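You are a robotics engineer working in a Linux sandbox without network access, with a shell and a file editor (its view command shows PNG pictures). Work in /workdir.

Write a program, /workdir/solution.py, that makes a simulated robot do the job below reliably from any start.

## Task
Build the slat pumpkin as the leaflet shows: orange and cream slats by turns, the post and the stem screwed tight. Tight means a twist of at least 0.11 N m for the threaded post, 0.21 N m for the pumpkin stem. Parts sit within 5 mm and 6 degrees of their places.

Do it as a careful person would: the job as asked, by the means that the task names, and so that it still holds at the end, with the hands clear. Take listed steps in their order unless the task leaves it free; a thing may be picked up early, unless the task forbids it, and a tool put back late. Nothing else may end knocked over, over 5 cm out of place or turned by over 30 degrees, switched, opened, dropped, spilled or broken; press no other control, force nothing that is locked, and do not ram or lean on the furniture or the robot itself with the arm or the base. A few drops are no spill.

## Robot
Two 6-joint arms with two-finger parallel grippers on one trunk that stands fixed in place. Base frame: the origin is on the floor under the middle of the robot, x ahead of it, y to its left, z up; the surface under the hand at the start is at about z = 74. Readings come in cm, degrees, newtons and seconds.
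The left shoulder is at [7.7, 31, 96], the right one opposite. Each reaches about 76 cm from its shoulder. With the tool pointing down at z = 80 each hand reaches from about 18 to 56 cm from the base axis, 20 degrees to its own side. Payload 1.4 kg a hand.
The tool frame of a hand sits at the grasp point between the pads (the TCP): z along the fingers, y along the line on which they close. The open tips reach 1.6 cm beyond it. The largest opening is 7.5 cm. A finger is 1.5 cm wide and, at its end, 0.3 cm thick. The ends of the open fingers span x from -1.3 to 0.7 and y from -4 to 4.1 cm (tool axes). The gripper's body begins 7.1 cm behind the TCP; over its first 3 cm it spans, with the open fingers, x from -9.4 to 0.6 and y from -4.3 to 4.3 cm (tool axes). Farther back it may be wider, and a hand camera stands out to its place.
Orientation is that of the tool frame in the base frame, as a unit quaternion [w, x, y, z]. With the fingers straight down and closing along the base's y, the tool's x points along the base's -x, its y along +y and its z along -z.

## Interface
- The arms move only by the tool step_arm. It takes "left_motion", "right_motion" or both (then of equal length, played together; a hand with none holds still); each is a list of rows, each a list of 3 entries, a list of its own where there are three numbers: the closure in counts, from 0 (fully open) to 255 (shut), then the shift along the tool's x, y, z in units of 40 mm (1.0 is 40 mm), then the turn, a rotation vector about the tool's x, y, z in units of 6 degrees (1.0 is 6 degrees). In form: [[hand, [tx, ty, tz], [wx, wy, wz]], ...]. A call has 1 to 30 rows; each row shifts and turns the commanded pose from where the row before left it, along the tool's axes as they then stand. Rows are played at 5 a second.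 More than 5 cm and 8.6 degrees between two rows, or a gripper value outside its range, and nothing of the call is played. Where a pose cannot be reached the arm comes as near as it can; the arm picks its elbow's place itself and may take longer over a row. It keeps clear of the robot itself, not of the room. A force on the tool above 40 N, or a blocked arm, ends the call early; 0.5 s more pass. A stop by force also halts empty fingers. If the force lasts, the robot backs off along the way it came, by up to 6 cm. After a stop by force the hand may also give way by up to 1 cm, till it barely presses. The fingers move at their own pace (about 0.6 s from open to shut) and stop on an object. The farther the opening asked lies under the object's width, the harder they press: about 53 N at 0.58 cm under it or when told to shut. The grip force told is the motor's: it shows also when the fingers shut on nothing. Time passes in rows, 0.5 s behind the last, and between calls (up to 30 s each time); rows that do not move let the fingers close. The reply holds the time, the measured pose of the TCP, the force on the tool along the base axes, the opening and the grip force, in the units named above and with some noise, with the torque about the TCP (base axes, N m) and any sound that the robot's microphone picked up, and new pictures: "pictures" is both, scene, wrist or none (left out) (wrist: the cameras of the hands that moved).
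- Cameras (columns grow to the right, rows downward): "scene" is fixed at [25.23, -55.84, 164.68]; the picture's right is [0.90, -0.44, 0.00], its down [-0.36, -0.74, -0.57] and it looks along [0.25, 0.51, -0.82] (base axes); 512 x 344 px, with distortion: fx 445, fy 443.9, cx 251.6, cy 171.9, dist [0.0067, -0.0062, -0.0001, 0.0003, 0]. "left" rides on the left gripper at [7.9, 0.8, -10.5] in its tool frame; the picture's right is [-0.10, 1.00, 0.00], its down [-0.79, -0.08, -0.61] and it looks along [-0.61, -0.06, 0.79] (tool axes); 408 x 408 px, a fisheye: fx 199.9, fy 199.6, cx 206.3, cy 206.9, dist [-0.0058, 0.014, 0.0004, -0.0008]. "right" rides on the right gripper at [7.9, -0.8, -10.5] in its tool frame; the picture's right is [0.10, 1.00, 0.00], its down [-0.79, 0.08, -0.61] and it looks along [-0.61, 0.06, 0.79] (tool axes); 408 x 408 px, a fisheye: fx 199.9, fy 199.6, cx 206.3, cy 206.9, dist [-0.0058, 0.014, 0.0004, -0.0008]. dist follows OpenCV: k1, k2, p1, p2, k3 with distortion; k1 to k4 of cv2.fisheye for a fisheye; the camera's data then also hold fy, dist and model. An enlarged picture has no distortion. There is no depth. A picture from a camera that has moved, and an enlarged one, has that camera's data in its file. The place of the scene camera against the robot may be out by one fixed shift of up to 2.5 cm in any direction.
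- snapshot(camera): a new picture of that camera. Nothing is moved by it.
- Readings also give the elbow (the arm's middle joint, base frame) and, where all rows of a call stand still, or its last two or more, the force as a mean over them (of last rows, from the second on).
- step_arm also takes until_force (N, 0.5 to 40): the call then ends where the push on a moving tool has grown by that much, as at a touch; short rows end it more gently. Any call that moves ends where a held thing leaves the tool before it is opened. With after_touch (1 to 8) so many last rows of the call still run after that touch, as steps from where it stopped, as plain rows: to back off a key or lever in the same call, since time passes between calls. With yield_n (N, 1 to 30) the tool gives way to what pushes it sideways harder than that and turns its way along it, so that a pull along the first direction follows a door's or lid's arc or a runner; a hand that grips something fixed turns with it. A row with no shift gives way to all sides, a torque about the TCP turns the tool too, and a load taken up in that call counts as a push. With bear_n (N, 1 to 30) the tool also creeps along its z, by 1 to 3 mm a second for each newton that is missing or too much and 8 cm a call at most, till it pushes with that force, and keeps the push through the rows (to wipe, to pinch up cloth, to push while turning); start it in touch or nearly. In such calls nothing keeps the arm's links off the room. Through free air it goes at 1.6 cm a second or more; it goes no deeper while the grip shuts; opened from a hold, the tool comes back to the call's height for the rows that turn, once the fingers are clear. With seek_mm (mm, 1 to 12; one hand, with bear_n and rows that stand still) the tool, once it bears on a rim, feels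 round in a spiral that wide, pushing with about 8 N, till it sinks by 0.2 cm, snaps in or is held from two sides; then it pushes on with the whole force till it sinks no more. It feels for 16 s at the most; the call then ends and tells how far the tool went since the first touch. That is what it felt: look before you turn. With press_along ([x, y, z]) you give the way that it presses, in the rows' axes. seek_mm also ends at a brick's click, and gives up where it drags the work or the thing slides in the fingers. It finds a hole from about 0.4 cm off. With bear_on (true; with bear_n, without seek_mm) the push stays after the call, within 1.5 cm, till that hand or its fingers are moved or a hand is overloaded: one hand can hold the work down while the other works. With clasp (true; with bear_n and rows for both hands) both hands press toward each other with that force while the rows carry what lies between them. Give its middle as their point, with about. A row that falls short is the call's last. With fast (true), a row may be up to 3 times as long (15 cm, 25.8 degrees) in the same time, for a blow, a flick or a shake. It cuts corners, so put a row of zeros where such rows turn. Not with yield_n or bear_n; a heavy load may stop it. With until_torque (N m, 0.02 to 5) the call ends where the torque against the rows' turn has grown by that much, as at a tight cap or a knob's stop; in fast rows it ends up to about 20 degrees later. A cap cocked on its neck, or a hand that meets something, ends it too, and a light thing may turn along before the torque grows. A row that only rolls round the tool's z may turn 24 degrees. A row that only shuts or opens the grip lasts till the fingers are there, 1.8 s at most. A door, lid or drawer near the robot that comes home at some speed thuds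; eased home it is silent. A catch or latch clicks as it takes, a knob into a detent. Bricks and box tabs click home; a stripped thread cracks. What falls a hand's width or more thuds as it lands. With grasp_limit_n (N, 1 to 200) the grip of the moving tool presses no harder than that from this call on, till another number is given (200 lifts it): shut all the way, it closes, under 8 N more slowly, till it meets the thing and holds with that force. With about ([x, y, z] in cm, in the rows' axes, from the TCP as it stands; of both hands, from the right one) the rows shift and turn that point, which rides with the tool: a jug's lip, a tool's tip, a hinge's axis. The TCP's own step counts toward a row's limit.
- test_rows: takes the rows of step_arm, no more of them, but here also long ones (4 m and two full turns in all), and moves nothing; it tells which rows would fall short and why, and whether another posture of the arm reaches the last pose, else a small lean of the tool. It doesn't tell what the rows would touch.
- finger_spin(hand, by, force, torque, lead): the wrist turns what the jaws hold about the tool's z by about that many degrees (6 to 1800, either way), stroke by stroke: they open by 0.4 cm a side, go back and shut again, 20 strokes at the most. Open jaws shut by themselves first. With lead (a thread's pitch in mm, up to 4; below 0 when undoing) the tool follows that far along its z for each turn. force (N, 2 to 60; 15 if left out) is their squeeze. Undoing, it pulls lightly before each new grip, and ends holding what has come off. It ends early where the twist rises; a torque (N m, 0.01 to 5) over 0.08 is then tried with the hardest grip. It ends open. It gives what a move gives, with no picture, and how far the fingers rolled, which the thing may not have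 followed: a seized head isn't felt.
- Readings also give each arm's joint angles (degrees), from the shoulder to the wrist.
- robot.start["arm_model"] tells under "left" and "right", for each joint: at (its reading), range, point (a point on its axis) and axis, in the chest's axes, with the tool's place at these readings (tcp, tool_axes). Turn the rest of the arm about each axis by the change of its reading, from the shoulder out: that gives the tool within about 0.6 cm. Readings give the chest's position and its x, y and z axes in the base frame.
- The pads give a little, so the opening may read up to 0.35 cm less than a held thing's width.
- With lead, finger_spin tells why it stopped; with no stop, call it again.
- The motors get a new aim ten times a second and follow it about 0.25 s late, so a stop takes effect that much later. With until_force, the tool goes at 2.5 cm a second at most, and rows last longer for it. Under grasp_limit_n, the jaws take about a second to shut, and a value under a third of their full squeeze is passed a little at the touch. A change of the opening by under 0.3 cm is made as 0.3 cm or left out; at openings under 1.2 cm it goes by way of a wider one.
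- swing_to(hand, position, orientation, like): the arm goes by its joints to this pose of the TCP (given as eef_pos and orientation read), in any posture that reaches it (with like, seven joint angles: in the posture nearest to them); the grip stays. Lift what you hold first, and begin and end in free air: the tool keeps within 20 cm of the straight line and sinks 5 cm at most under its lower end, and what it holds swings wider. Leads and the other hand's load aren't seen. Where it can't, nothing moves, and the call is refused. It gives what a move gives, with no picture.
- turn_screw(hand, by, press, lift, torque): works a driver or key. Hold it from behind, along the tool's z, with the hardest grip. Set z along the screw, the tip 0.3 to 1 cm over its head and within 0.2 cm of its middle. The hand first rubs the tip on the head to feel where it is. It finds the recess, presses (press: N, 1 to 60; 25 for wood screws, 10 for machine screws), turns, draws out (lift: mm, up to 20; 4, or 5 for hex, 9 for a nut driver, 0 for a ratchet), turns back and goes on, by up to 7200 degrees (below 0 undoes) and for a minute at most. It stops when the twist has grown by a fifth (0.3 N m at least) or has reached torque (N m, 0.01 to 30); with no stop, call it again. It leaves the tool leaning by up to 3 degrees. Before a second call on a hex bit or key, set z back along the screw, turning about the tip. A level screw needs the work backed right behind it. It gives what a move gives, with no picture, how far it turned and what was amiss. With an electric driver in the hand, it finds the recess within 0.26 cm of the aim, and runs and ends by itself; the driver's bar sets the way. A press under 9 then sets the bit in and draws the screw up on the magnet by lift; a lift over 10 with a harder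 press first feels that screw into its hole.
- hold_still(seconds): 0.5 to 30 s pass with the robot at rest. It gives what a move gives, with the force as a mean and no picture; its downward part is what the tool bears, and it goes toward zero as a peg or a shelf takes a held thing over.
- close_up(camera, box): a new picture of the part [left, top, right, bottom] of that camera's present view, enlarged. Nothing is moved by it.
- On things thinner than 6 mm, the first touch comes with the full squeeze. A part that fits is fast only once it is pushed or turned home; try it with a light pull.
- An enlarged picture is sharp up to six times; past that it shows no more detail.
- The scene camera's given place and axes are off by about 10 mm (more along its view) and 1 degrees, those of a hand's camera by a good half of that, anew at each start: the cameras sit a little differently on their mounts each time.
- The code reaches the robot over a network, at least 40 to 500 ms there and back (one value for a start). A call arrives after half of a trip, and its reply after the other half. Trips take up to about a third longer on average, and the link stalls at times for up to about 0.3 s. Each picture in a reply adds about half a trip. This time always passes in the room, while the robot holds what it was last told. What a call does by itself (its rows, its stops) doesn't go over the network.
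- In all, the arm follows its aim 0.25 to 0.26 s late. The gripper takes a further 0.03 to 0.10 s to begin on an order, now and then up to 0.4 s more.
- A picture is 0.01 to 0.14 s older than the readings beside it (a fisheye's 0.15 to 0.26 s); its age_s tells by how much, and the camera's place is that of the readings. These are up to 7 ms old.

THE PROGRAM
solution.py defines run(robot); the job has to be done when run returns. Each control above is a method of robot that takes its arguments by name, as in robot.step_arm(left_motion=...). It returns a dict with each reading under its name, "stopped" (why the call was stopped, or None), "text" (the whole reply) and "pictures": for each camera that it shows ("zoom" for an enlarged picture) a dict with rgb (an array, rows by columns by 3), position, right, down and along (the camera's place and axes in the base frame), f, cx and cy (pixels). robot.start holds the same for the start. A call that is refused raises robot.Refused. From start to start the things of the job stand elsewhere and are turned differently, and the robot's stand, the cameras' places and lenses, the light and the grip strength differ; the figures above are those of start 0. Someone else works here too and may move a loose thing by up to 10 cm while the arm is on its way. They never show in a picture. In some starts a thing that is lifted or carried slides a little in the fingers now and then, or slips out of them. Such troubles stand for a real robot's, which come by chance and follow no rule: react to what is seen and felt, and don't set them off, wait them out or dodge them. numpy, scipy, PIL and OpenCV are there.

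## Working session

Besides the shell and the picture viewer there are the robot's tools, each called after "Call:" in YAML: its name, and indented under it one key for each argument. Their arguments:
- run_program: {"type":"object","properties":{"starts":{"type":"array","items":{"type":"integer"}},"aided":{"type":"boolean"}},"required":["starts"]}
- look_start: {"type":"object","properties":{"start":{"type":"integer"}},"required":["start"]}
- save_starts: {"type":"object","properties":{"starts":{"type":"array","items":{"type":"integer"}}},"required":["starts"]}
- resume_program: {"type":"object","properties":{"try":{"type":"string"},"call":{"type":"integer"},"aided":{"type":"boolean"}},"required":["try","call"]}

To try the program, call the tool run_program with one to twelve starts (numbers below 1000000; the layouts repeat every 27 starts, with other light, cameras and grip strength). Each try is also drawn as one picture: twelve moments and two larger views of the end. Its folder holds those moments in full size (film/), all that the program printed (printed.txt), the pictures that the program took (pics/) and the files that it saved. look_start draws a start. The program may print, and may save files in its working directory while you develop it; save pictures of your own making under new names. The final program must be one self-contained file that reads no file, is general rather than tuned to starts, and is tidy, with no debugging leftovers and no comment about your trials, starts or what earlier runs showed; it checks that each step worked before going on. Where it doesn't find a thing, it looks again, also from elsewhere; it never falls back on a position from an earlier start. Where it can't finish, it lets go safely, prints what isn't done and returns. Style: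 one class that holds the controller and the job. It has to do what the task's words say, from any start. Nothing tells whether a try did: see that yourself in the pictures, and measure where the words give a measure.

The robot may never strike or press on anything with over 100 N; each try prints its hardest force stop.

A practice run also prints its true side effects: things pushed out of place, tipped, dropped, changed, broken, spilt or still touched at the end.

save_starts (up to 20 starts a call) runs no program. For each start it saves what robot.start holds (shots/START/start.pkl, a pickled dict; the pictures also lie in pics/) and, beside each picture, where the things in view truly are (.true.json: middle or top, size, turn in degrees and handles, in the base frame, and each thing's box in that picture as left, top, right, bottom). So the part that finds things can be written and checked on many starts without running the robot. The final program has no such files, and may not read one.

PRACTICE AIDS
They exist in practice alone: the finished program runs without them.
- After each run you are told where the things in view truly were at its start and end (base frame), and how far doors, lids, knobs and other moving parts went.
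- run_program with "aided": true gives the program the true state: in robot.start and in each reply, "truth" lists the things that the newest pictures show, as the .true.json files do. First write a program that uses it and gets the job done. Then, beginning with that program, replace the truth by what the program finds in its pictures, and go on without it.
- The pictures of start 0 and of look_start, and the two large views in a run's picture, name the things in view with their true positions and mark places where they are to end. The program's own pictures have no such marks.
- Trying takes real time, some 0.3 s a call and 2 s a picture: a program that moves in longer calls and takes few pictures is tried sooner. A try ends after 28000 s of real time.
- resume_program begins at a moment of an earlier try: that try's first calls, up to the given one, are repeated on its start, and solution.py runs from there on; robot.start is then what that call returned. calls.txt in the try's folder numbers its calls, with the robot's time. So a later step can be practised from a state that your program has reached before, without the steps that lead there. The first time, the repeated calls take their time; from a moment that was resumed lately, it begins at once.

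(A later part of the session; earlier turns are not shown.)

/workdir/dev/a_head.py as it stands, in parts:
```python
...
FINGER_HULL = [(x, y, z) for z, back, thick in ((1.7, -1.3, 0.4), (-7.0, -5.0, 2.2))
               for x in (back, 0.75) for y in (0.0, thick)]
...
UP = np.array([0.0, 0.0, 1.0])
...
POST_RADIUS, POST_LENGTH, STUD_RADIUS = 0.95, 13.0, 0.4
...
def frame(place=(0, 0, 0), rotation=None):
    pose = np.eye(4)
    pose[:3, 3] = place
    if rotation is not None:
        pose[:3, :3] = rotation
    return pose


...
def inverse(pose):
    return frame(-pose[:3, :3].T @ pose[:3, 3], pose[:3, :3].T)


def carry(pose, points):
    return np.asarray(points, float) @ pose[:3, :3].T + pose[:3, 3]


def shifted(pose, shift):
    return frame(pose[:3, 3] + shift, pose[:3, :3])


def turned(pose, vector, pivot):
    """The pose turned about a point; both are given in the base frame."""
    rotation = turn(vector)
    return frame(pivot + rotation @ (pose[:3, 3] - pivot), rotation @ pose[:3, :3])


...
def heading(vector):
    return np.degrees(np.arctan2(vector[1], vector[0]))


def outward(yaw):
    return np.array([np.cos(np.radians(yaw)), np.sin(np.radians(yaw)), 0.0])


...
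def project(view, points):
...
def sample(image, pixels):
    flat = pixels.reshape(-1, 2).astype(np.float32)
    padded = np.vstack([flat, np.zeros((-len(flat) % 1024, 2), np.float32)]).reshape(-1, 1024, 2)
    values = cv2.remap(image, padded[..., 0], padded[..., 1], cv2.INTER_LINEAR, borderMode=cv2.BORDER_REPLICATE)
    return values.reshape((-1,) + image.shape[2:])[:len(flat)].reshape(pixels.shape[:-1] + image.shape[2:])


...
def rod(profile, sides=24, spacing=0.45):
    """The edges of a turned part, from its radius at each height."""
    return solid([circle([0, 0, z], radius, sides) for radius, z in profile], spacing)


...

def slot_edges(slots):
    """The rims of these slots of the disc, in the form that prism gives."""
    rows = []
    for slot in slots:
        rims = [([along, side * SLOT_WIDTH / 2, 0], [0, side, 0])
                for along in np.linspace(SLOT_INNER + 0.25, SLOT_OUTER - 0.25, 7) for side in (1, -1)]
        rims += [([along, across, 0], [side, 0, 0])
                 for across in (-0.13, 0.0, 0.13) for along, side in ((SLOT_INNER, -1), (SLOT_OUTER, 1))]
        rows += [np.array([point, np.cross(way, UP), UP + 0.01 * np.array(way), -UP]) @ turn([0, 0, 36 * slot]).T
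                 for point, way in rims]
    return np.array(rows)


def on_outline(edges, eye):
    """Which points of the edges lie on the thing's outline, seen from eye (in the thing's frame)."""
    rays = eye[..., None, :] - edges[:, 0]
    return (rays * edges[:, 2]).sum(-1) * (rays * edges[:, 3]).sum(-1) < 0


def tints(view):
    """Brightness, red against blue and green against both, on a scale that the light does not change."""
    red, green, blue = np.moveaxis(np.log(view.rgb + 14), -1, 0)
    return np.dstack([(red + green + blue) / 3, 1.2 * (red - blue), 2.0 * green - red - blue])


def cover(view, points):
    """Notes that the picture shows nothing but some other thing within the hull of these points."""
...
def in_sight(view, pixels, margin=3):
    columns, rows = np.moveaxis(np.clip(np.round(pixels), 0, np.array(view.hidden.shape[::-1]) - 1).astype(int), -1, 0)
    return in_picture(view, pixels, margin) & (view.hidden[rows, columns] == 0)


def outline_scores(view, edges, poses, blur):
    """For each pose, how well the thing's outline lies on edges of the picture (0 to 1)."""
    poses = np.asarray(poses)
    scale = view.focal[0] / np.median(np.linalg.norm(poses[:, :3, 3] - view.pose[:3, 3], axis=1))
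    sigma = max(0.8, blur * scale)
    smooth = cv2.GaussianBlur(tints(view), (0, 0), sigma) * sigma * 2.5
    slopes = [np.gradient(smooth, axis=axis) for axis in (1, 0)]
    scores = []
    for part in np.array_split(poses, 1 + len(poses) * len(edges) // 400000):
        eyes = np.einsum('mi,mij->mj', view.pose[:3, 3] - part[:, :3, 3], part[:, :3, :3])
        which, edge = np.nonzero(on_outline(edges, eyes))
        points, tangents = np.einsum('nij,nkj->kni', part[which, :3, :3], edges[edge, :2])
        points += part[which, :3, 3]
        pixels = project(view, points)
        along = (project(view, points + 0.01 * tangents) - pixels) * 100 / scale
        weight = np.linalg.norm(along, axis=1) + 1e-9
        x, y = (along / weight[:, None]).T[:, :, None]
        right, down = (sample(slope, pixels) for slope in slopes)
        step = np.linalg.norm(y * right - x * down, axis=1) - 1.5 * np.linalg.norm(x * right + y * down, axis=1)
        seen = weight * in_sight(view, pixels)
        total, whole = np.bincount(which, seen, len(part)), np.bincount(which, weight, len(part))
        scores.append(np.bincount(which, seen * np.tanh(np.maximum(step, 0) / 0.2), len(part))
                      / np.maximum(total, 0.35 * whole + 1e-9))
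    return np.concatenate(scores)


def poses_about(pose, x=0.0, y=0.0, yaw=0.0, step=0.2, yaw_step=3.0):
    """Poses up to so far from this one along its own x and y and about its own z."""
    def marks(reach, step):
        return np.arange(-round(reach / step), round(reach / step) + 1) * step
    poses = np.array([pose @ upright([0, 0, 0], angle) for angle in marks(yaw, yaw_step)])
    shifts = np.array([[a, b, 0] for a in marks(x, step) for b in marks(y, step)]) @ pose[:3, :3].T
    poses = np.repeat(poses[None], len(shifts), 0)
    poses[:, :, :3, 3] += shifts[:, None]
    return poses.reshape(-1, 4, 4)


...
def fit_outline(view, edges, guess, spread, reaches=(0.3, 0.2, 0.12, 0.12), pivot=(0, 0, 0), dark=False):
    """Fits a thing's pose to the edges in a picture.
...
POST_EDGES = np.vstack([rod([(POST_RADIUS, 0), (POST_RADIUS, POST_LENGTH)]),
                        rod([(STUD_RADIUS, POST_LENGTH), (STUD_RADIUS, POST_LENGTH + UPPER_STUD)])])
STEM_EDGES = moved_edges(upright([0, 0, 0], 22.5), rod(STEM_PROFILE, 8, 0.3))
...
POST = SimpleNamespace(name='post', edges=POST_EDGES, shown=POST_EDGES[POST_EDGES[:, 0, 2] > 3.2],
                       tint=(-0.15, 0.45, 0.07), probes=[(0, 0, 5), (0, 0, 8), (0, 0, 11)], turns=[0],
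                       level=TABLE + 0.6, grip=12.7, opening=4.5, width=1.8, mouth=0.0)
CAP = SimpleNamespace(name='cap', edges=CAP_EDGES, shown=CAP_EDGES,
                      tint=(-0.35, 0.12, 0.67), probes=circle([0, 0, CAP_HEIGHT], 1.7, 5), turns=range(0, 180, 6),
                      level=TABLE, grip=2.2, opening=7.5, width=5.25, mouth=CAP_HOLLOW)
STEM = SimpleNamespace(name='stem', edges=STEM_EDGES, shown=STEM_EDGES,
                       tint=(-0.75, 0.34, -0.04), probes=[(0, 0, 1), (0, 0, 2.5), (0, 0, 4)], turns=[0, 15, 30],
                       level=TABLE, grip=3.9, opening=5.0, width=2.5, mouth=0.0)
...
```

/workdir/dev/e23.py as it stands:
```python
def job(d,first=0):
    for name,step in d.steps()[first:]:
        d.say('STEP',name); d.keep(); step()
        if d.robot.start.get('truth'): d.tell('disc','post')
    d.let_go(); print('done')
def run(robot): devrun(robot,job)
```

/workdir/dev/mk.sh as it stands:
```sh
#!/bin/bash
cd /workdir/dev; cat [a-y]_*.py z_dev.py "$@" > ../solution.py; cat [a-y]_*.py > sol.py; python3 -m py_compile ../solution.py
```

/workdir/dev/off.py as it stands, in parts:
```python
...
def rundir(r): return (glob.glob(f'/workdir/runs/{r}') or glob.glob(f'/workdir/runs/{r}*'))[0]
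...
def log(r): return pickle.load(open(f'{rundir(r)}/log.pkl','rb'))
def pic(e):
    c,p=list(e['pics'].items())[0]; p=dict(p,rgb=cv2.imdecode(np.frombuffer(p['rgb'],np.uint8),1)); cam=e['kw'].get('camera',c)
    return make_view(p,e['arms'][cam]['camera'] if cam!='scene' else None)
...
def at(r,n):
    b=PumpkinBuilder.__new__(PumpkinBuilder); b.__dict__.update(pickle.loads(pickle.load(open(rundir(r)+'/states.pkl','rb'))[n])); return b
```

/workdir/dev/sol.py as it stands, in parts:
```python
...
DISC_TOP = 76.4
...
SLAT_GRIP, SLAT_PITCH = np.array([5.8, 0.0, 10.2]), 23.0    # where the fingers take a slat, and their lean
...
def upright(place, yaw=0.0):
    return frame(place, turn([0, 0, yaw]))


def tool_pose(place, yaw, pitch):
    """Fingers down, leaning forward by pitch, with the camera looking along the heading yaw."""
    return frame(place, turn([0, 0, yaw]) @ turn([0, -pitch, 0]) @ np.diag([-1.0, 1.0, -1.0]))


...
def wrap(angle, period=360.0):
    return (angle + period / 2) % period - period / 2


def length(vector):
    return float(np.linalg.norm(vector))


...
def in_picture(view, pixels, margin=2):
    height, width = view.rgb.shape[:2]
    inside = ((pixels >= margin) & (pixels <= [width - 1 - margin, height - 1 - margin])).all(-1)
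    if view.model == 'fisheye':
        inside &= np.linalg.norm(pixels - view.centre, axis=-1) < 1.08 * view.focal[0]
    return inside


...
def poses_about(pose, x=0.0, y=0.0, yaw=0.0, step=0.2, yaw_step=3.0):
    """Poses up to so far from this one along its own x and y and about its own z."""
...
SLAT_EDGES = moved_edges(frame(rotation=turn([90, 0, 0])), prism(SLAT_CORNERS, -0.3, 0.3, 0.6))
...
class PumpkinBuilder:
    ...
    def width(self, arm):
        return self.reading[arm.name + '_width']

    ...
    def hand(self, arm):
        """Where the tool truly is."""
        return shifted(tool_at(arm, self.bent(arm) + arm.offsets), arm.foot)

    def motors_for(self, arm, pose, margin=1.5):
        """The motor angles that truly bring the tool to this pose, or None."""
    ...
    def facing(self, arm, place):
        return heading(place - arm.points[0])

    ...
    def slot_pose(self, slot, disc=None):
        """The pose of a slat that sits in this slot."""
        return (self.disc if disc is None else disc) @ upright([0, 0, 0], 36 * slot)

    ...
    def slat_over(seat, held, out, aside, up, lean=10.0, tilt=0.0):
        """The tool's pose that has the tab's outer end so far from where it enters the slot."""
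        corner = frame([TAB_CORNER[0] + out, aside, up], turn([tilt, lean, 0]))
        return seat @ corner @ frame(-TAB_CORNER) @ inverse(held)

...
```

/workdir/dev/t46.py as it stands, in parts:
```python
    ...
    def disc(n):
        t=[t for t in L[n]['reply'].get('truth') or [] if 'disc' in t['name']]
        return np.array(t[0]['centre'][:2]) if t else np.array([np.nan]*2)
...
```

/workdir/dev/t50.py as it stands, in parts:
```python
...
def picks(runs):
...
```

View /workdir/m1.png

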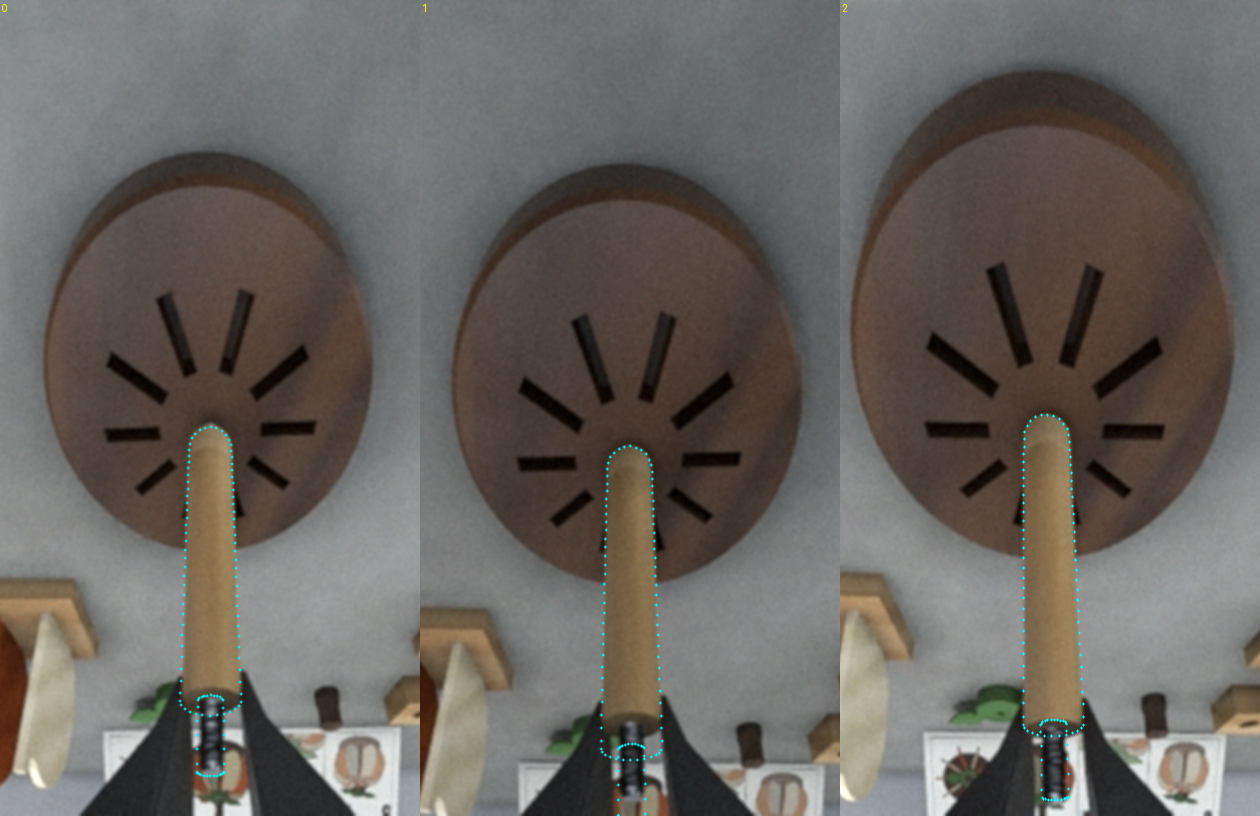

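```bash
cd /workdir/dev && python3 - <<'EOF'
s=open('a_head.py').read()
old=s[s.index('def outline_scores'):s.index('def poses_about')]
new='''def outline_scores(view, edges, poses, blur, even=False):
    """For each pose, how well the thing's outline lies on edges of the picture (0 to 1).

    With even, the ends of a thing that stands upright in the picture count as much as its long sides.
    """
    poses = np.asarray(poses)
    scale = view.focal[0] / np.median(np.linalg.norm(poses[:, :3, 3] - view.pose[:3, 3], axis=1))
    sigma = max(0.8, blur * scale)
    smooth = cv2.GaussianBlur(tints(view), (0, 0), sigma) * sigma * 2.5
    slopes = [np.gradient(smooth, axis=axis) for axis in (1, 0)]
    scores = []
    for part in np.array_split(poses, 1 + len(poses) * len(edges) // 400000):
        eyes = np.einsum('mi,mij->mj', view.pose[:3, 3] - part[:, :3, 3], part[:, :3, :3])
        which, edge = np.nonzero(on_outline(edges, eyes))
        points, tangents = np.einsum('nij,nkj->kni', part[which, :3, :3], edges[edge, :2])
        points += part[which, :3, 3]
        pixels = project(view, points)
        along = (project(view, points + 0.01 * tangents) - pixels) * 100 / scale
        size = np.linalg.norm(along, axis=1) + 1e-9
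        x, y = (along / size[:, None]).T[:, :, None]
        right, down = (sample(slope, pixels) for slope in slopes)
        step = np.linalg.norm(y * right - x * down, axis=1) - 1.5 * np.linalg.norm(x * right + y * down, axis=1)
        step, seen, shares = np.tanh(np.maximum(step, 0) / 0.2), in_sight(view, pixels), []
        for weight in (size * x[:, 0] ** 4, size * y[:, 0] ** 4) if even else (size,):
            hits, total, whole = (np.bincount(which, weight * value, len(part)) for value in (seen * step, seen, 1))
            shares.append(hits / np.maximum(total, 0.35 * whole + 1e-9))
        scores.append(np.mean(shares, 0))
    return np.concatenate(scores)


'''
s=s.replace(old,new)
s=s.replace('''def slot_edges(slots):''','''def creases(edges):
    """These edges, made to count whenever they are in view and not only when they lie on the outline."""
    edges = edges.copy()
    edges[:, 2], edges[:, 3] = UP, -UP
    return edges


def slot_edges(slots):''')
open('a_head.py','w').write(s)
EOF
./mk.sh e23.py; cat > t51.py <<'EOF'
# held post/stem/cap: offline replay against the truth
from off import *
import sys,os
def load(runs):
    D=[]
    for r in runs:
        L={e['n']:e for e in log(r)}; chain=None
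        for l in open(rundir(r)+'/out.txt'):
            if '] GRIP' in l: chain=None
            if '] held post' in l or '] held stem' in l or '] held cap' in l:
                n=int(l.split()[0][1:]); name=l.split()[3]; e=L[n]; b=at(r,n); arm=b.busy; hand=e['arms'][arm.name]['hand']; part={'post':POST,'stem':STEM,'cap':CAP}[name]
                v=pic(e); half=b.width(arm)/2
                for side in (1,-1): cover(v,carry(hand,[[x,side*(half+y),z] for x,y,z in FINGER_HULL]))
                cover(v, carry(hand, [[x, y, -6.5] for x in (-9, 1) for y in (-5, 5)]))
                if chain is None:
                    E=part.edges[:,0]
                    if len(E)!=len(b.load): E=POST_EDGES[:,0]
                    A=np.c_[E,np.ones(len(E))]; M=np.linalg.lstsq(A,b.load[:,0],rcond=None)[0].T
                    chain=dict(r=r,name=name,held=frame(M[:,3],M[:,:3]),looks=[]); D.append(chain)
                T={t['name']:t for k in (n-1,n) for t in L[k]['reply'].get('truth') or []}; t=[t for k,t in T.items() if name in k]; q=T.get('slotted disc')
                if not t or not q or e['fit'][1] is None: continue
                v.rgb=v.rgb.astype(np.uint8)
                chain['looks'].append(dict(n=n,v=v,hand=hand,work=e['fit'][1],true=np.r_[np.array(t[0]['centre'][:2])-q['centre'][:2],t[0]['foot_top_z'][0]-76.4],tilt=t[0]['tilt']))
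    return D
if __name__=='__main__':
    D=load(sys.argv[1:]); pickle.dump(D,open('/tmp/held.pkl','wb')); print([(c['r'],c['name'],len(c['looks'])) for c in D])
EOF
python3 t51.py 029_start0 029_start1 029_start13 029_start21 030_start2 030_start5 030_start8 031_start1 031_start6 031_start19 031_start12 031_start3 031_start16 >/dev/null
cat > t52.py <<'EOF'
from off import *
import sys
D=pickle.load(open('/tmp/held.pkl','rb'))
rim=rod([(POST_RADIUS,POST_LENGTH-1),(POST_RADIUS,POST_LENGTH)]); rim=creases(rim[(rim[:,0,2]>POST_LENGTH-0.01)&(rim[:,0,0]<-0.3)])
def sight(view,hand,part,E,held,even,prior,spread):
    pivot=carry(held,[0,0,part.grip]); marks=np.arange(-0.9,0.91,0.15)
    slides=np.array([(x,z,lean) for x in marks for z in marks for lean in np.arange(-9,9.1,1.5)])
    poses=np.array([hand@shifted(turned(held,[0,lean,0],pivot),[x,0,z]) for x,z,lean in slides])
    guess=poses[(outline_scores(view,E,poses,0.1,even)-np.abs(slides)@prior).argmax()]
    pose,share,_=fit_outline(view,E,guess,spread,(0.25,0.15,0.1,0.08),pivot=(0,0,part.grip))
    return inverse(hand)@pose if share>0.4 else held
def test(name,E,*a,verbose=False):
    part={'post':POST,'stem':STEM,'cap':CAP}[name]; errs=[]
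    for c in D:
        if c['name']!=name: continue
        held=c['held']; row=[]
        for k in c['looks'][:7]:
            v=SimpleNamespace(**vars(k['v'])); v.rgb=v.rgb.astype(np.float32)
            held=sight(v,k['hand'],part,E,held,*a); P=k['hand']@held; W=k['work']
            h={'post':7.65,'stem':2.4,'cap':1.1}[name]; zw={'post':0,'stem':14,'cap':13}[name]
            m=carry(P,[0,0,h])-carry(W,[0,0,zw]); z=P[2,3]-carry(W,[0,0,zw])[2]+zw
            d=np.r_[m[:2],z]-k['true']; f=outward(heading(k['hand'][:3,2]-k['hand'][:3,0]))
            row.append([d@f,d@np.cross(UP,f),d[2]])
        errs+=row
        if verbose and row: print('   ',c['r'],np.mean(row,0),np.std(row,0))
    errs=np.array(errs); print(name,a,'mean',errs.mean(0),'sd',errs.std(0),'max',np.abs(errs).max(0))
if __name__=='__main__':
    S=[0.3,0.3,0.3,1,1,4]
    test('post',POST_EDGES,False,[0.02,0.02,0.009],S)
    test('post',POST_EDGES,True,[0.02,0.02,0.009],S)
    test('post',np.vstack([POST_EDGES,rim]),True,[0.02,0.02,0.009],S)
    test('post',np.vstack([POST_EDGES,rim]),True,[0.06,0.06,0.015],S,verbose=True)
    test('stem',STEM_EDGES,False,[0.02,0.02,0.009],S)
    test('stem',STEM_EDGES,True,[0.06,0.06,0.015],S,verbose=True)
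EOF
time python3 t52.py
```

```text
post (False, [0.02, 0.02, 0.009], [0.3, 0.3, 0.3, 1, 1, 4]) mean [-0.1  -0.01 -0.  ] sd [0.13 0.05 0.24] max [0.51 0.1  0.97]
post (True, [0.02, 0.02, 0.009], [0.3, 0.3, 0.3, 1, 1, 4]) mean [-0.12 -0.01 -0.05] sd [0.18 0.05 0.15] max [0.42 0.11 0.42]
post (True, [0.02, 0.02, 0.009], [0.3, 0.3, 0.3, 1, 1, 4]) mean [-0.04 -0.01 -0.05] sd [0.14 0.05 0.12] max [0.42 0.1  0.4 ]
    029_start0 [ 0.08  0.03 -0.14] [0.02 0.03 0.03]
    029_start1 [-0.03 -0.04 -0.05] [0.07 0.01 0.07]
    029_start13 [-0.13  0.    0.01] [0.02 0.01 0.07]
    029_start21 [ 0.08 -0.03 -0.23] [0.04 0.07 0.08]
    030_start2 [-0.09 -0.05  0.02] [0.01 0.   0.03]
    030_start5 [ 0.07 -0.01 -0.14] [0.03 0.04 0.02]
    030_start8 [ 0.08 -0.   -0.13] [0.07 0.01 0.06]
    031_start1 [-0.02 -0.06 -0.07] [0.03 0.04 0.07]
    031_start6 [-0.03 -0.02 -0.07] [0.05 0.02 0.03]
    031_start19 [-0.28 -0.03  0.1 ] [0.1  0.04 0.11]
    031_start12 [ 0.    0.04 -0.04] [0.15 0.03 0.06]
    031_start3 [ 0.06 -0.06 -0.1 ] [0.04 0.   0.01]
    031_start16 [-0.01  0.02 -0.1 ] [0.05 0.04 0.05]
post (True, [0.06, 0.06, 0.015], [0.3, 0.3, 0.3, 1, 1, 4]) mean [-0.02 -0.01 -0.07] sd [0.12 0.05 0.1 ] max [0.42 0.1  0.33]
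stem (False, [0.02, 0.02, 0.009], [0.3, 0.3, 0.3, 1, 1, 4]) mean [-0.15  0.06  0.08] sd [0.11 0.06 0.06] max [0.33 0.16 0.22]
    030_start2 [-0.08  0.14  0.12] [0.08 0.   0.04]
    030_start5 [-0.19 -0.   -0.  ] [0.02 0.04 0.04]
    030_start8 [-0.08  0.15  0.15] [0.01 0.   0.08]
    031_start1 [-0.04 -0.01  0.07] [0.08 0.03 0.05]
    031_start19 [-0.22  0.09  0.1 ] [0.02 0.03 0.05]
    031_start12 [-0.24  0.08  0.07] [0.06 0.03 0.02]
stem (True, [0.06, 0.06, 0.015], [0.3, 0.3, 0.3, 1, 1, 4]) mean [-0.15  0.06  0.08] sd [0.1  0.06 0.06] max [0.32 0.16 0.22]
real	1m4.146s
user	0m58.489s
sys	0m4.957s
```

```bash
cd /workdir/dev && cat > t53.py <<'EOF'
from t52 import *
import re
def sight2(view,hand,part,E,held,even,prior,spread):
    pivot=carry(held,[0,0,part.grip]); marks=np.arange(-0.9,0.91,0.15)
    slides=np.array([(x,z,lean) for x in marks for z in marks for lean in np.arange(-9,9.1,1.5)])
    poses=np.array([hand@shifted(turned(held,[0,lean,0],pivot),[x,0,z]) for x,z,lean in slides])
    guess=poses[(outline_scores(view,E,poses,0.1,even)-np.abs(slides)@prior).argmax()]
    fits=[fit_outline(view,E,guess@upright([0,0,0],yaw),spread,(0.25,0.15,0.1,0.08),pivot=(0,0,part.grip)) for yaw in (0,-11.25,11.25,22.5)]
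    sc=outline_scores(view,E,[f[0] for f in fits],0.05,even); pose,share,_=fits[sc.argmax()]
    Y.append('%d(%.2f)'%(wrap(heading(pose[:3,0])-heading(hand[:3,2]-hand[:3,0]),45),sc.max()-sc.min()))
    return inverse(hand)@pose if share>0.4 else held
import t52; t52.sight=sight2; Y=[]
test('stem',STEM_EDGES,True,[0.06,0.06,0.015],[0.3,0.3,0.3,1,1,4],verbose=True); print(Y)
seqs=[]
for r in sorted(glob.glob('/workdir/runs/0[23][0189]_*')):
    try: lines=open(r+'/out.txt').read().split('\n')
    except: continue
    cur=[]
    for l in lines:
        if 'GRIP stem' in l: print(r[-11:],l.split()[7],end=' ')
        if '] peck' in l:
            v=[float(x) for x in re.findall(r'-?\d+\.\d*',l.split('peck')[1])]; cur.append(np.array(v[:2])-v[3:5])
        if 'ONSTUD' in l or 'Traceback' in l: seqs.append(cur[:-1]); cur=[]
for g in (0,0.3,0.5,0.65,0.8,1):
  for g0 in (0.6,0.8,1):
    E=[]
    for s in seqs:
        b=np.zeros(2)
        for k,e in enumerate(s):
            if k: E.append(length(e-b))
            b=b+(g0 if k==0 else g)*(e-b)
    print(g,g0,len(E),np.percentile(E,[30,50,80]).round(2),end='; ')
  print()
EOF
python3 t53.py
```

```text
    030_start2 [0.03 0.12 0.08] [0.06 0.02 0.03]
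    030_start5 [-0.13 -0.02 -0.01] [0.04 0.04 0.04]
    030_start8 [-0.06  0.16  0.14] [0.02 0.01 0.07]
    031_start1 [-0.04 -0.03  0.07] [0.08 0.02 0.05]
    031_start19 [-0.09  0.04  0.06] [0.05 0.02 0.05]
    031_start12 [-0.09  0.07  0.02] [0.03 0.04 0.01]
stem (True, [0.06, 0.06, 0.015], [0.3, 0.3, 0.3, 1, 1, 4]) mean [-0.07  0.05  0.05] sd [0.07 0.07 0.06] max [0.18 0.18 0.21]
['-13(0.04)', '21(0.10)', '-1(0.08)', '-9(0.11)', '-9(0.17)', '-8(0.14)', '-5(0.15)', '1(0.13)', '0(0.03)', '-1(0.04)', '-9(0.14)', '-9(0.10)', '0(0.07)', '11(0.08)', '10(0.04)', '10(0.06)', '-21(0.13)', '-21(0.09)', '13(0.11)', '13(0.11)', '-20(0.16)', '16(0.12)', '-17(0.13)']
/030_start2 2.59 /030_start5 2.6 /030_start8 2.62 /031_start1 2.64 031_start12 2.6 031_start19 2.62 0 0.6 39 [0.08 0.13 0.21]; 0 0.8 39 [0.1  0.13 0.25]; 0 1 39 [0.11 0.14 0.25]; 
0.3 0.6 39 [0.09 0.14 0.23]; 0.3 0.8 39 [0.08 0.14 0.22]; 0.3 1 39 [0.08 0.14 0.23]; 
0.5 0.6 39 [0.08 0.14 0.24]; 0.5 0.8 39 [0.08 0.15 0.28]; 0.5 1 39 [0.08 0.15 0.27]; 
0.65 0.6 39 [0.07 0.14 0.25]; 0.65 0.8 39 [0.07 0.14 0.28]; 0.65 1 39 [0.08 0.14 0.27]; 
0.8 0.6 39 [0.08 0.14 0.25]; 0.8 0.8 39 [0.08 0.14 0.28]; 0.8 1 39 [0.08 0.14 0.27]; 
1 0.6 39 [0.08 0.13 0.28]; 1 0.8 39 [0.09 0.13 0.29]; 1 1 39 [0.09 0.13 0.29]; 
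```

```bash
cd /workdir/dev && cat > t54.py <<'EOF'
from off import *
D=pickle.load(open('/tmp/picks.pkl','rb'))
def run(name,f):
    E=np.array([f(v,slat)[:3,3]-T for r,n,v,slat,T,hand in D]); R=np.array([d[0] for d in D]); side=np.array([d[3].arm.side for d in D])
    W=E.copy()
    for r in set(R):
        for s in (1,-1): k=(R==r)&(side==s); W[k]-=np.median(E[k],0)
    print(name,'mean',E.mean(0),'sd',E.std(0),'max',np.abs(E).max(0),'within rack sd',W.std(0),np.abs(W).max(0))
def make(rx,even,pen,sx):
    def f(v,slat):
        poses=poses_about(slat.pose,rx,1.6,step=0.1 if rx<1 else 0.2)
        guess=poses[(outline_scores(v,SLAT_EDGES,poses,0.1,even)-pen*np.abs(poses[:,0,3]-slat.pose[0,3])).argmax()]
        return fit_outline(v,SLAT_EDGES,guess,[sx,0.5,0.15,0.5,0.3,2],pivot=(5,0,0))[0]
    return f
for a in ((1.6,False,0,0.5),(1.6,True,0,0.5),(1.6,True,0.1,0.2),(0.6,True,0.1,0.2),(0,False,0,0.2),(0,False,0,0.1)): run(a,make(*a))
EOF
python3 t54.py
```

```text
(1.6, False, 0, 0.5) mean [-0.09  0.04  0.02] sd [0.25 0.56 0.03] max [1.11 0.87 0.07] within rack sd [0.17 0.07 0.03] [0.88 0.18 0.07]
(1.6, True, 0, 0.5) mean [-0.11  0.04  0.02] sd [0.18 0.57 0.03] max [0.51 0.88 0.07] within rack sd [0.08 0.07 0.02] [0.17 0.19 0.08]
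(1.6, True, 0.1, 0.2) mean [-0.1   0.04  0.02] sd [0.17 0.57 0.03] max [0.51 0.87 0.09] within rack sd [0.07 0.07 0.03] [0.17 0.18 0.1 ]
(0.6, True, 0.1, 0.2) mean [-0.1   0.04  0.02] sd [0.17 0.56 0.03] max [0.5  0.89 0.08] within rack sd [0.07 0.07 0.03] [0.16 0.19 0.08]
(0, False, 0, 0.2) mean [-0.1   0.04  0.02] sd [0.13 0.57 0.05] max [0.46 0.86 0.2 ] within rack sd [0.06 0.07 0.04] [0.28 0.18 0.16]
(0, False, 0, 0.1) mean [-0.09  0.03  0.01] sd [0.13 0.57 0.08] max [0.39 0.88 0.23] within rack sd [0.03 0.07 0.05] [0.1  0.18 0.18]
```

```bash
cd /workdir/dev && cat > t47.py <<'EOF'
from off import *
import sys
b=at(sys.argv[1],230); held=inverse(tool_pose(SLAT_GRIP,0,SLAT_PITCH))
jobs=[(b.left,-144,'a'),(b.left,-72,'b'),(b.left,0,'c'),(b.right,144,'A'),(b.right,72,'B'),(b.right,0,'C')]
for dyaw in (-14,14):
    print('yaw',dyaw)
    for x in range(40,23,-2):
        row=''
        for y in range(8,-9,-2):
            bad=''
            for arm,h,c in jobs:
                seat=upright([x,y,DISC_TOP],h+dyaw); side=1 if wrap(h+dyaw-b.facing(arm,seat[:3,3]))>0 else -1
                P=[b.slat_over(seat,held,0,0,1.5,10,-6*side),b.slat_over(seat,held,0,0,-1.3,0,0),b.slat_over(seat,held,0,0,0,9,0),b.slat_over(seat,held,4,0,1.5,10,0)]
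                if any(b.motors_for(arm,p,2.0) is None for p in P): bad+=c
            for arm in (b.left,b.right):
                if any(b.motors_for(arm,tool_pose([x,y,94.3],b.facing(arm,np.array([x,y,0]))+s,0),2.0) is None for s in (-90,0,90)): bad+='*'
            row+='%7s'%(bad or '.')
        print('%3d'%x,row)
EOF
python3 t47.py 031_start6
```

```text
yaw -14
 40 acABC**abcABC**abcBC**abcBC**abcBC** abcB** abcB**  abcB*   abc*
 38  acABC* acBC**abcBC**abcBC** abcB**  bcB**   bcB*   abc*   abc*
 36   aABC*   aBC*  acB** abcB**   bcB*   bcB*    bc*    bc*   abc*
 34    aBC*    aB*    aB*   cB**   bcB*    bc*    bc*    bc*    bc*
 32     aB*    aB*     B*      B     c*    bc*    bc*    bc*    bc*
 30     aB*     B*      B      .      .     b*    bc*    bc*    bc*
 28      B*      B      B      .      .      .     b*    bc*    bc*
 26      B*      B      .      .      .      .      *    bc*    bc*
 24       B      B      .      .      .      .      .     b*    bc*
yaw 14
 40  bABC**bcABC** bcBC** bcBC** bcBC** bcBC**abcAC** abcAC*  abcA*
 38   bABC*  bBC**  bBC** bcBC** bcBC**  bcC**   abc*  abcA*  abcA*
 36     BC*    BC*  bBC**  bBC**   bcC*    bc*    bc*   abc*  abcA*
 34     BC*    BC*    BC*  bBC**     b*     b*    bc*   abc*   abc*
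 32     BC*    BC*    BC*      .     b*     b*     b*    bc*   abc*
 30     BC*    BC*      B      .      b     b*     b*     b*   abc*
 28     BC*      B      .      .      .      b     b*     b*     b*
 26      B*      B      .      .      .      .     b*     b*     b*
 24       B      .      .      .      .      .      .     b*     b*
```

```bash
cd /workdir/dev && sed -i 's/,b.slat_over(seat,held,4,0,1.5,10,0)\]/]/; s/range(40,23,-2)/range(34,23,-2)/' t47.py && python3 t47.py 031_start6;  python3 - <<'EOF'
from off import *
b=at('031_start6',230); print(b.left.offsets,b.right.offsets)
for x in (32,30,28,26):
    for z in (89,94.3):
        p=tool_pose([x,0,z],b.facing(b.left,np.array([x,0,0])),0); print(x,z,b.motors_for(b.left,p,-20))
EOF
grep -h 'out of reach\|robot itself' ../runs/03*/out.txt | cut -c1-200 | head
```

```text
yaw -14
 34     aB*    aB*     a*     **      *      *      *    bc*    bc*
 32     aB*     a*      *      .      *      *      *     b*    bc*
 30     aB*      *      .      .      .      *      *      *    bc*
 28       *      .      .      .      .      .      *      *      *
 26       *      .      .      .      .      .      *      *      *
 24       .      .      .      .      .      .      .      *      *
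yaw 14
 34     BC*      *      *     **      *      *     b*     b*    bc*
 32       *      *      *      .      *      *     b*     b*     b*
 30       *      *      .      .      .      *      *     b*     b*
 28       *      .      .      .      .      .      *      *     b*
 26       *      .      .      .      .      .      *      *     b*
 24       .      .      .      .      .      .      .      *      *
[-0.34  0.74 -1.26 -2.94 -0.63  3.45] [ 0.06  0.33  0.07  2.51  1.15 -0.41]
32 89 [48.19 43.85 64.88 74.9  90.64 -4.68]
32 94.3 [48.19 44.36 51.92 87.35 90.64 -4.68]
30 89 [50.33 40.28 71.   72.35 90.64 -4.79]
30 94.3 [50.33 39.99 59.42 84.21 90.64 -4.79]
28 89 [52.61 37.11 76.3  70.22 90.64 -4.91]
28 94.3 [52.61 36.29 65.56 81.78 90.64 -4.91]
26 89 [55.04 34.25 80.95 68.42 90.64 -5.04]
26 94.3 [55.04 33.05 70.76 79.81 90.64 -5.04]
```

View /workdir/runs/031_start19/film.png

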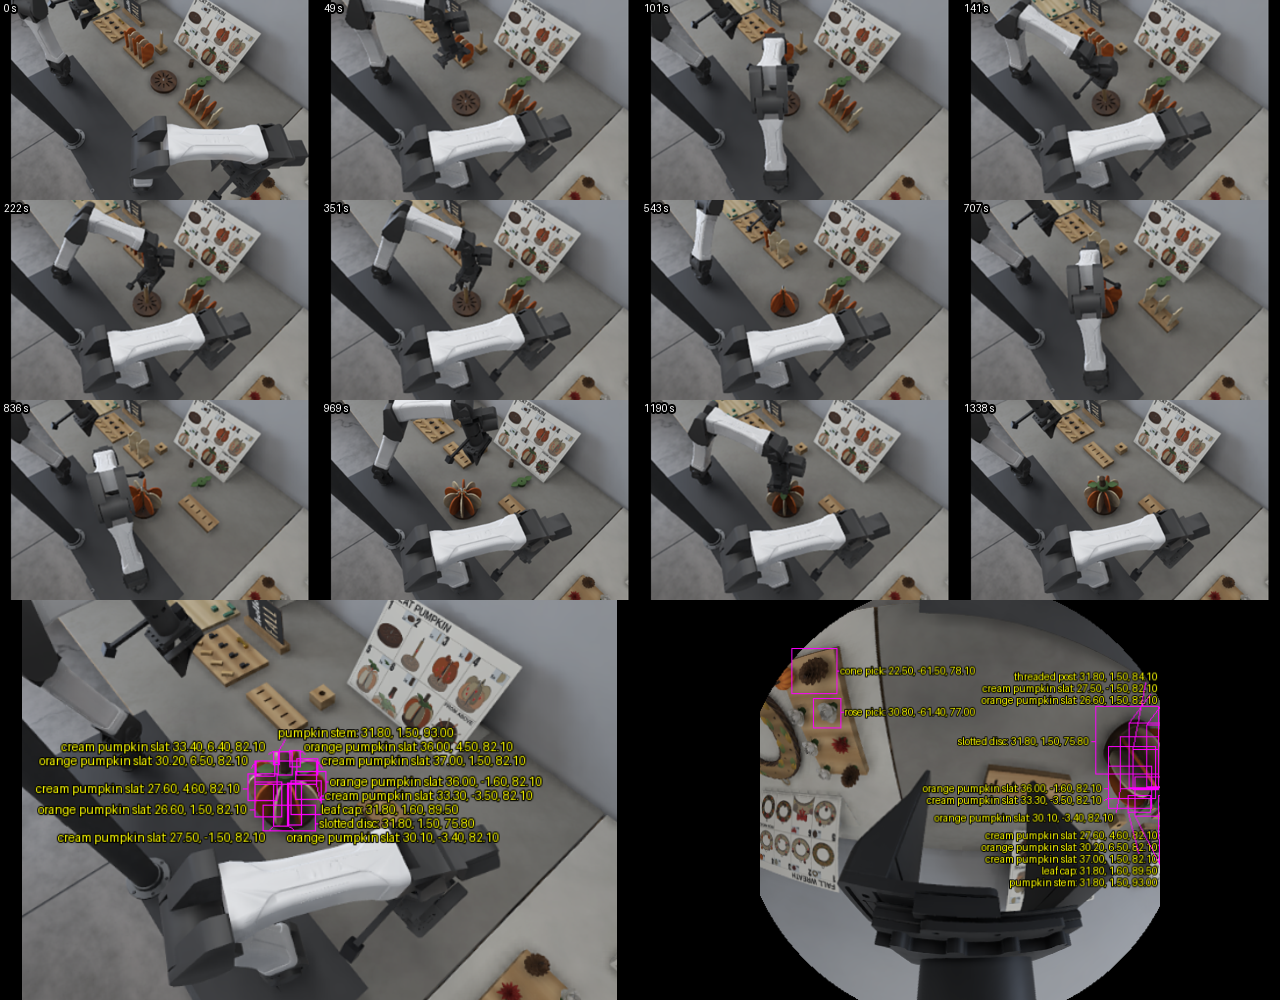

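```bash
cd /workdir/dev && python3 - <<'EOF'
from off import *
for r in ('031_start3','031_start16','031_start1','030_start8'):
    for e in [e for e in log(r) if e['control']=='close_up' and e['n']>230]:
        v=pic(e); xs=np.arange(12,26,0.1); P=np.array([[x,-12 if e['kw']['camera']=='left' else 12,74] for x in xs]); u=project(v,P)
        if in_picture(v,u).all():
            g=sample(v.rgb.mean(-1),u); k=np.abs(g[2:]-g[:-2]).argmax(); print(r,e['n'],xs[k+1].round(1)); break
EOF
```

```text
031_start3 248 14.1
031_start16 270 13.5
031_start1 241 13.9
030_start8 257 14.5
```

```bash
cd /workdir/dev && cat > t55.py <<'EOF'
from off import *
import sys
pres=[];absent=[]
for r in sys.argv[1:]:
    L={e['n']:e for e in log(r)}
    for l in open(rundir(r)+'/out.txt'):
        if '] INSERT' in l and 'True' in l:
            n0=int(l.split()[0][1:]); ns=[k for k in L if k>n0 and L[k]['control']=='close_up']
            if not ns: continue
            n=ns[0]; b=at(r,n); arm=b.busy; v=pic(L[n]); hand=L[n]['arms'][arm.name]['hand']
            for side in (1,-1): cover(v,carry(hand,[[x,side*(b.width(arm)/2+y),z] for x,y,z in FINGER_HULL]))
            h=v.hidden.copy(); slot=list(b.filled)[-1]; d0=b.disc.copy()
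            p=(b.sight_top if len(b.filled)==10 else b.sight_slots)(v,3.0)
            v.hidden=h
            if p is None: print(r,n,'LOST',len(b.filled)); continue
            sc=[outline_scores(v,SLAT_EDGES,poses_about(b.slot_pose(s,p),0.4,0.4),0.13).max() for s in range(10)]
            pres.append(sc[slot]); absent+=[sc[s] for s in range(10) if s not in b.filled]
            if sc[slot]<0.55: print(r,n,len(b.filled),np.round(sc,2),slot,p[:3,3]-d0[:3,3])
print(len(pres),np.percentile(pres,[0,10,50]),np.percentile(absent,[50,90,99,100]))
EOF
time python3 t55.py 031_start1 031_start19 031_start12 031_start3 031_start16
```

```text
031_start19 485 6 [0.13 0.76 0.1  0.91 0.1  0.9  0.14 0.92 0.54 0.76] 8 [-0.3  -0.55  0.  ]
031_start12 505 6 [0.09 0.82 0.08 0.93 0.12 0.96 0.1  0.87 0.55 0.73] 8 [-0.55 -0.51  0.1 ]
45 [0.54 0.67 0.78] [0.13 0.18 0.23 0.28]
real	0m36.621s
user	0m57.054s
sys	0m5.755s
```

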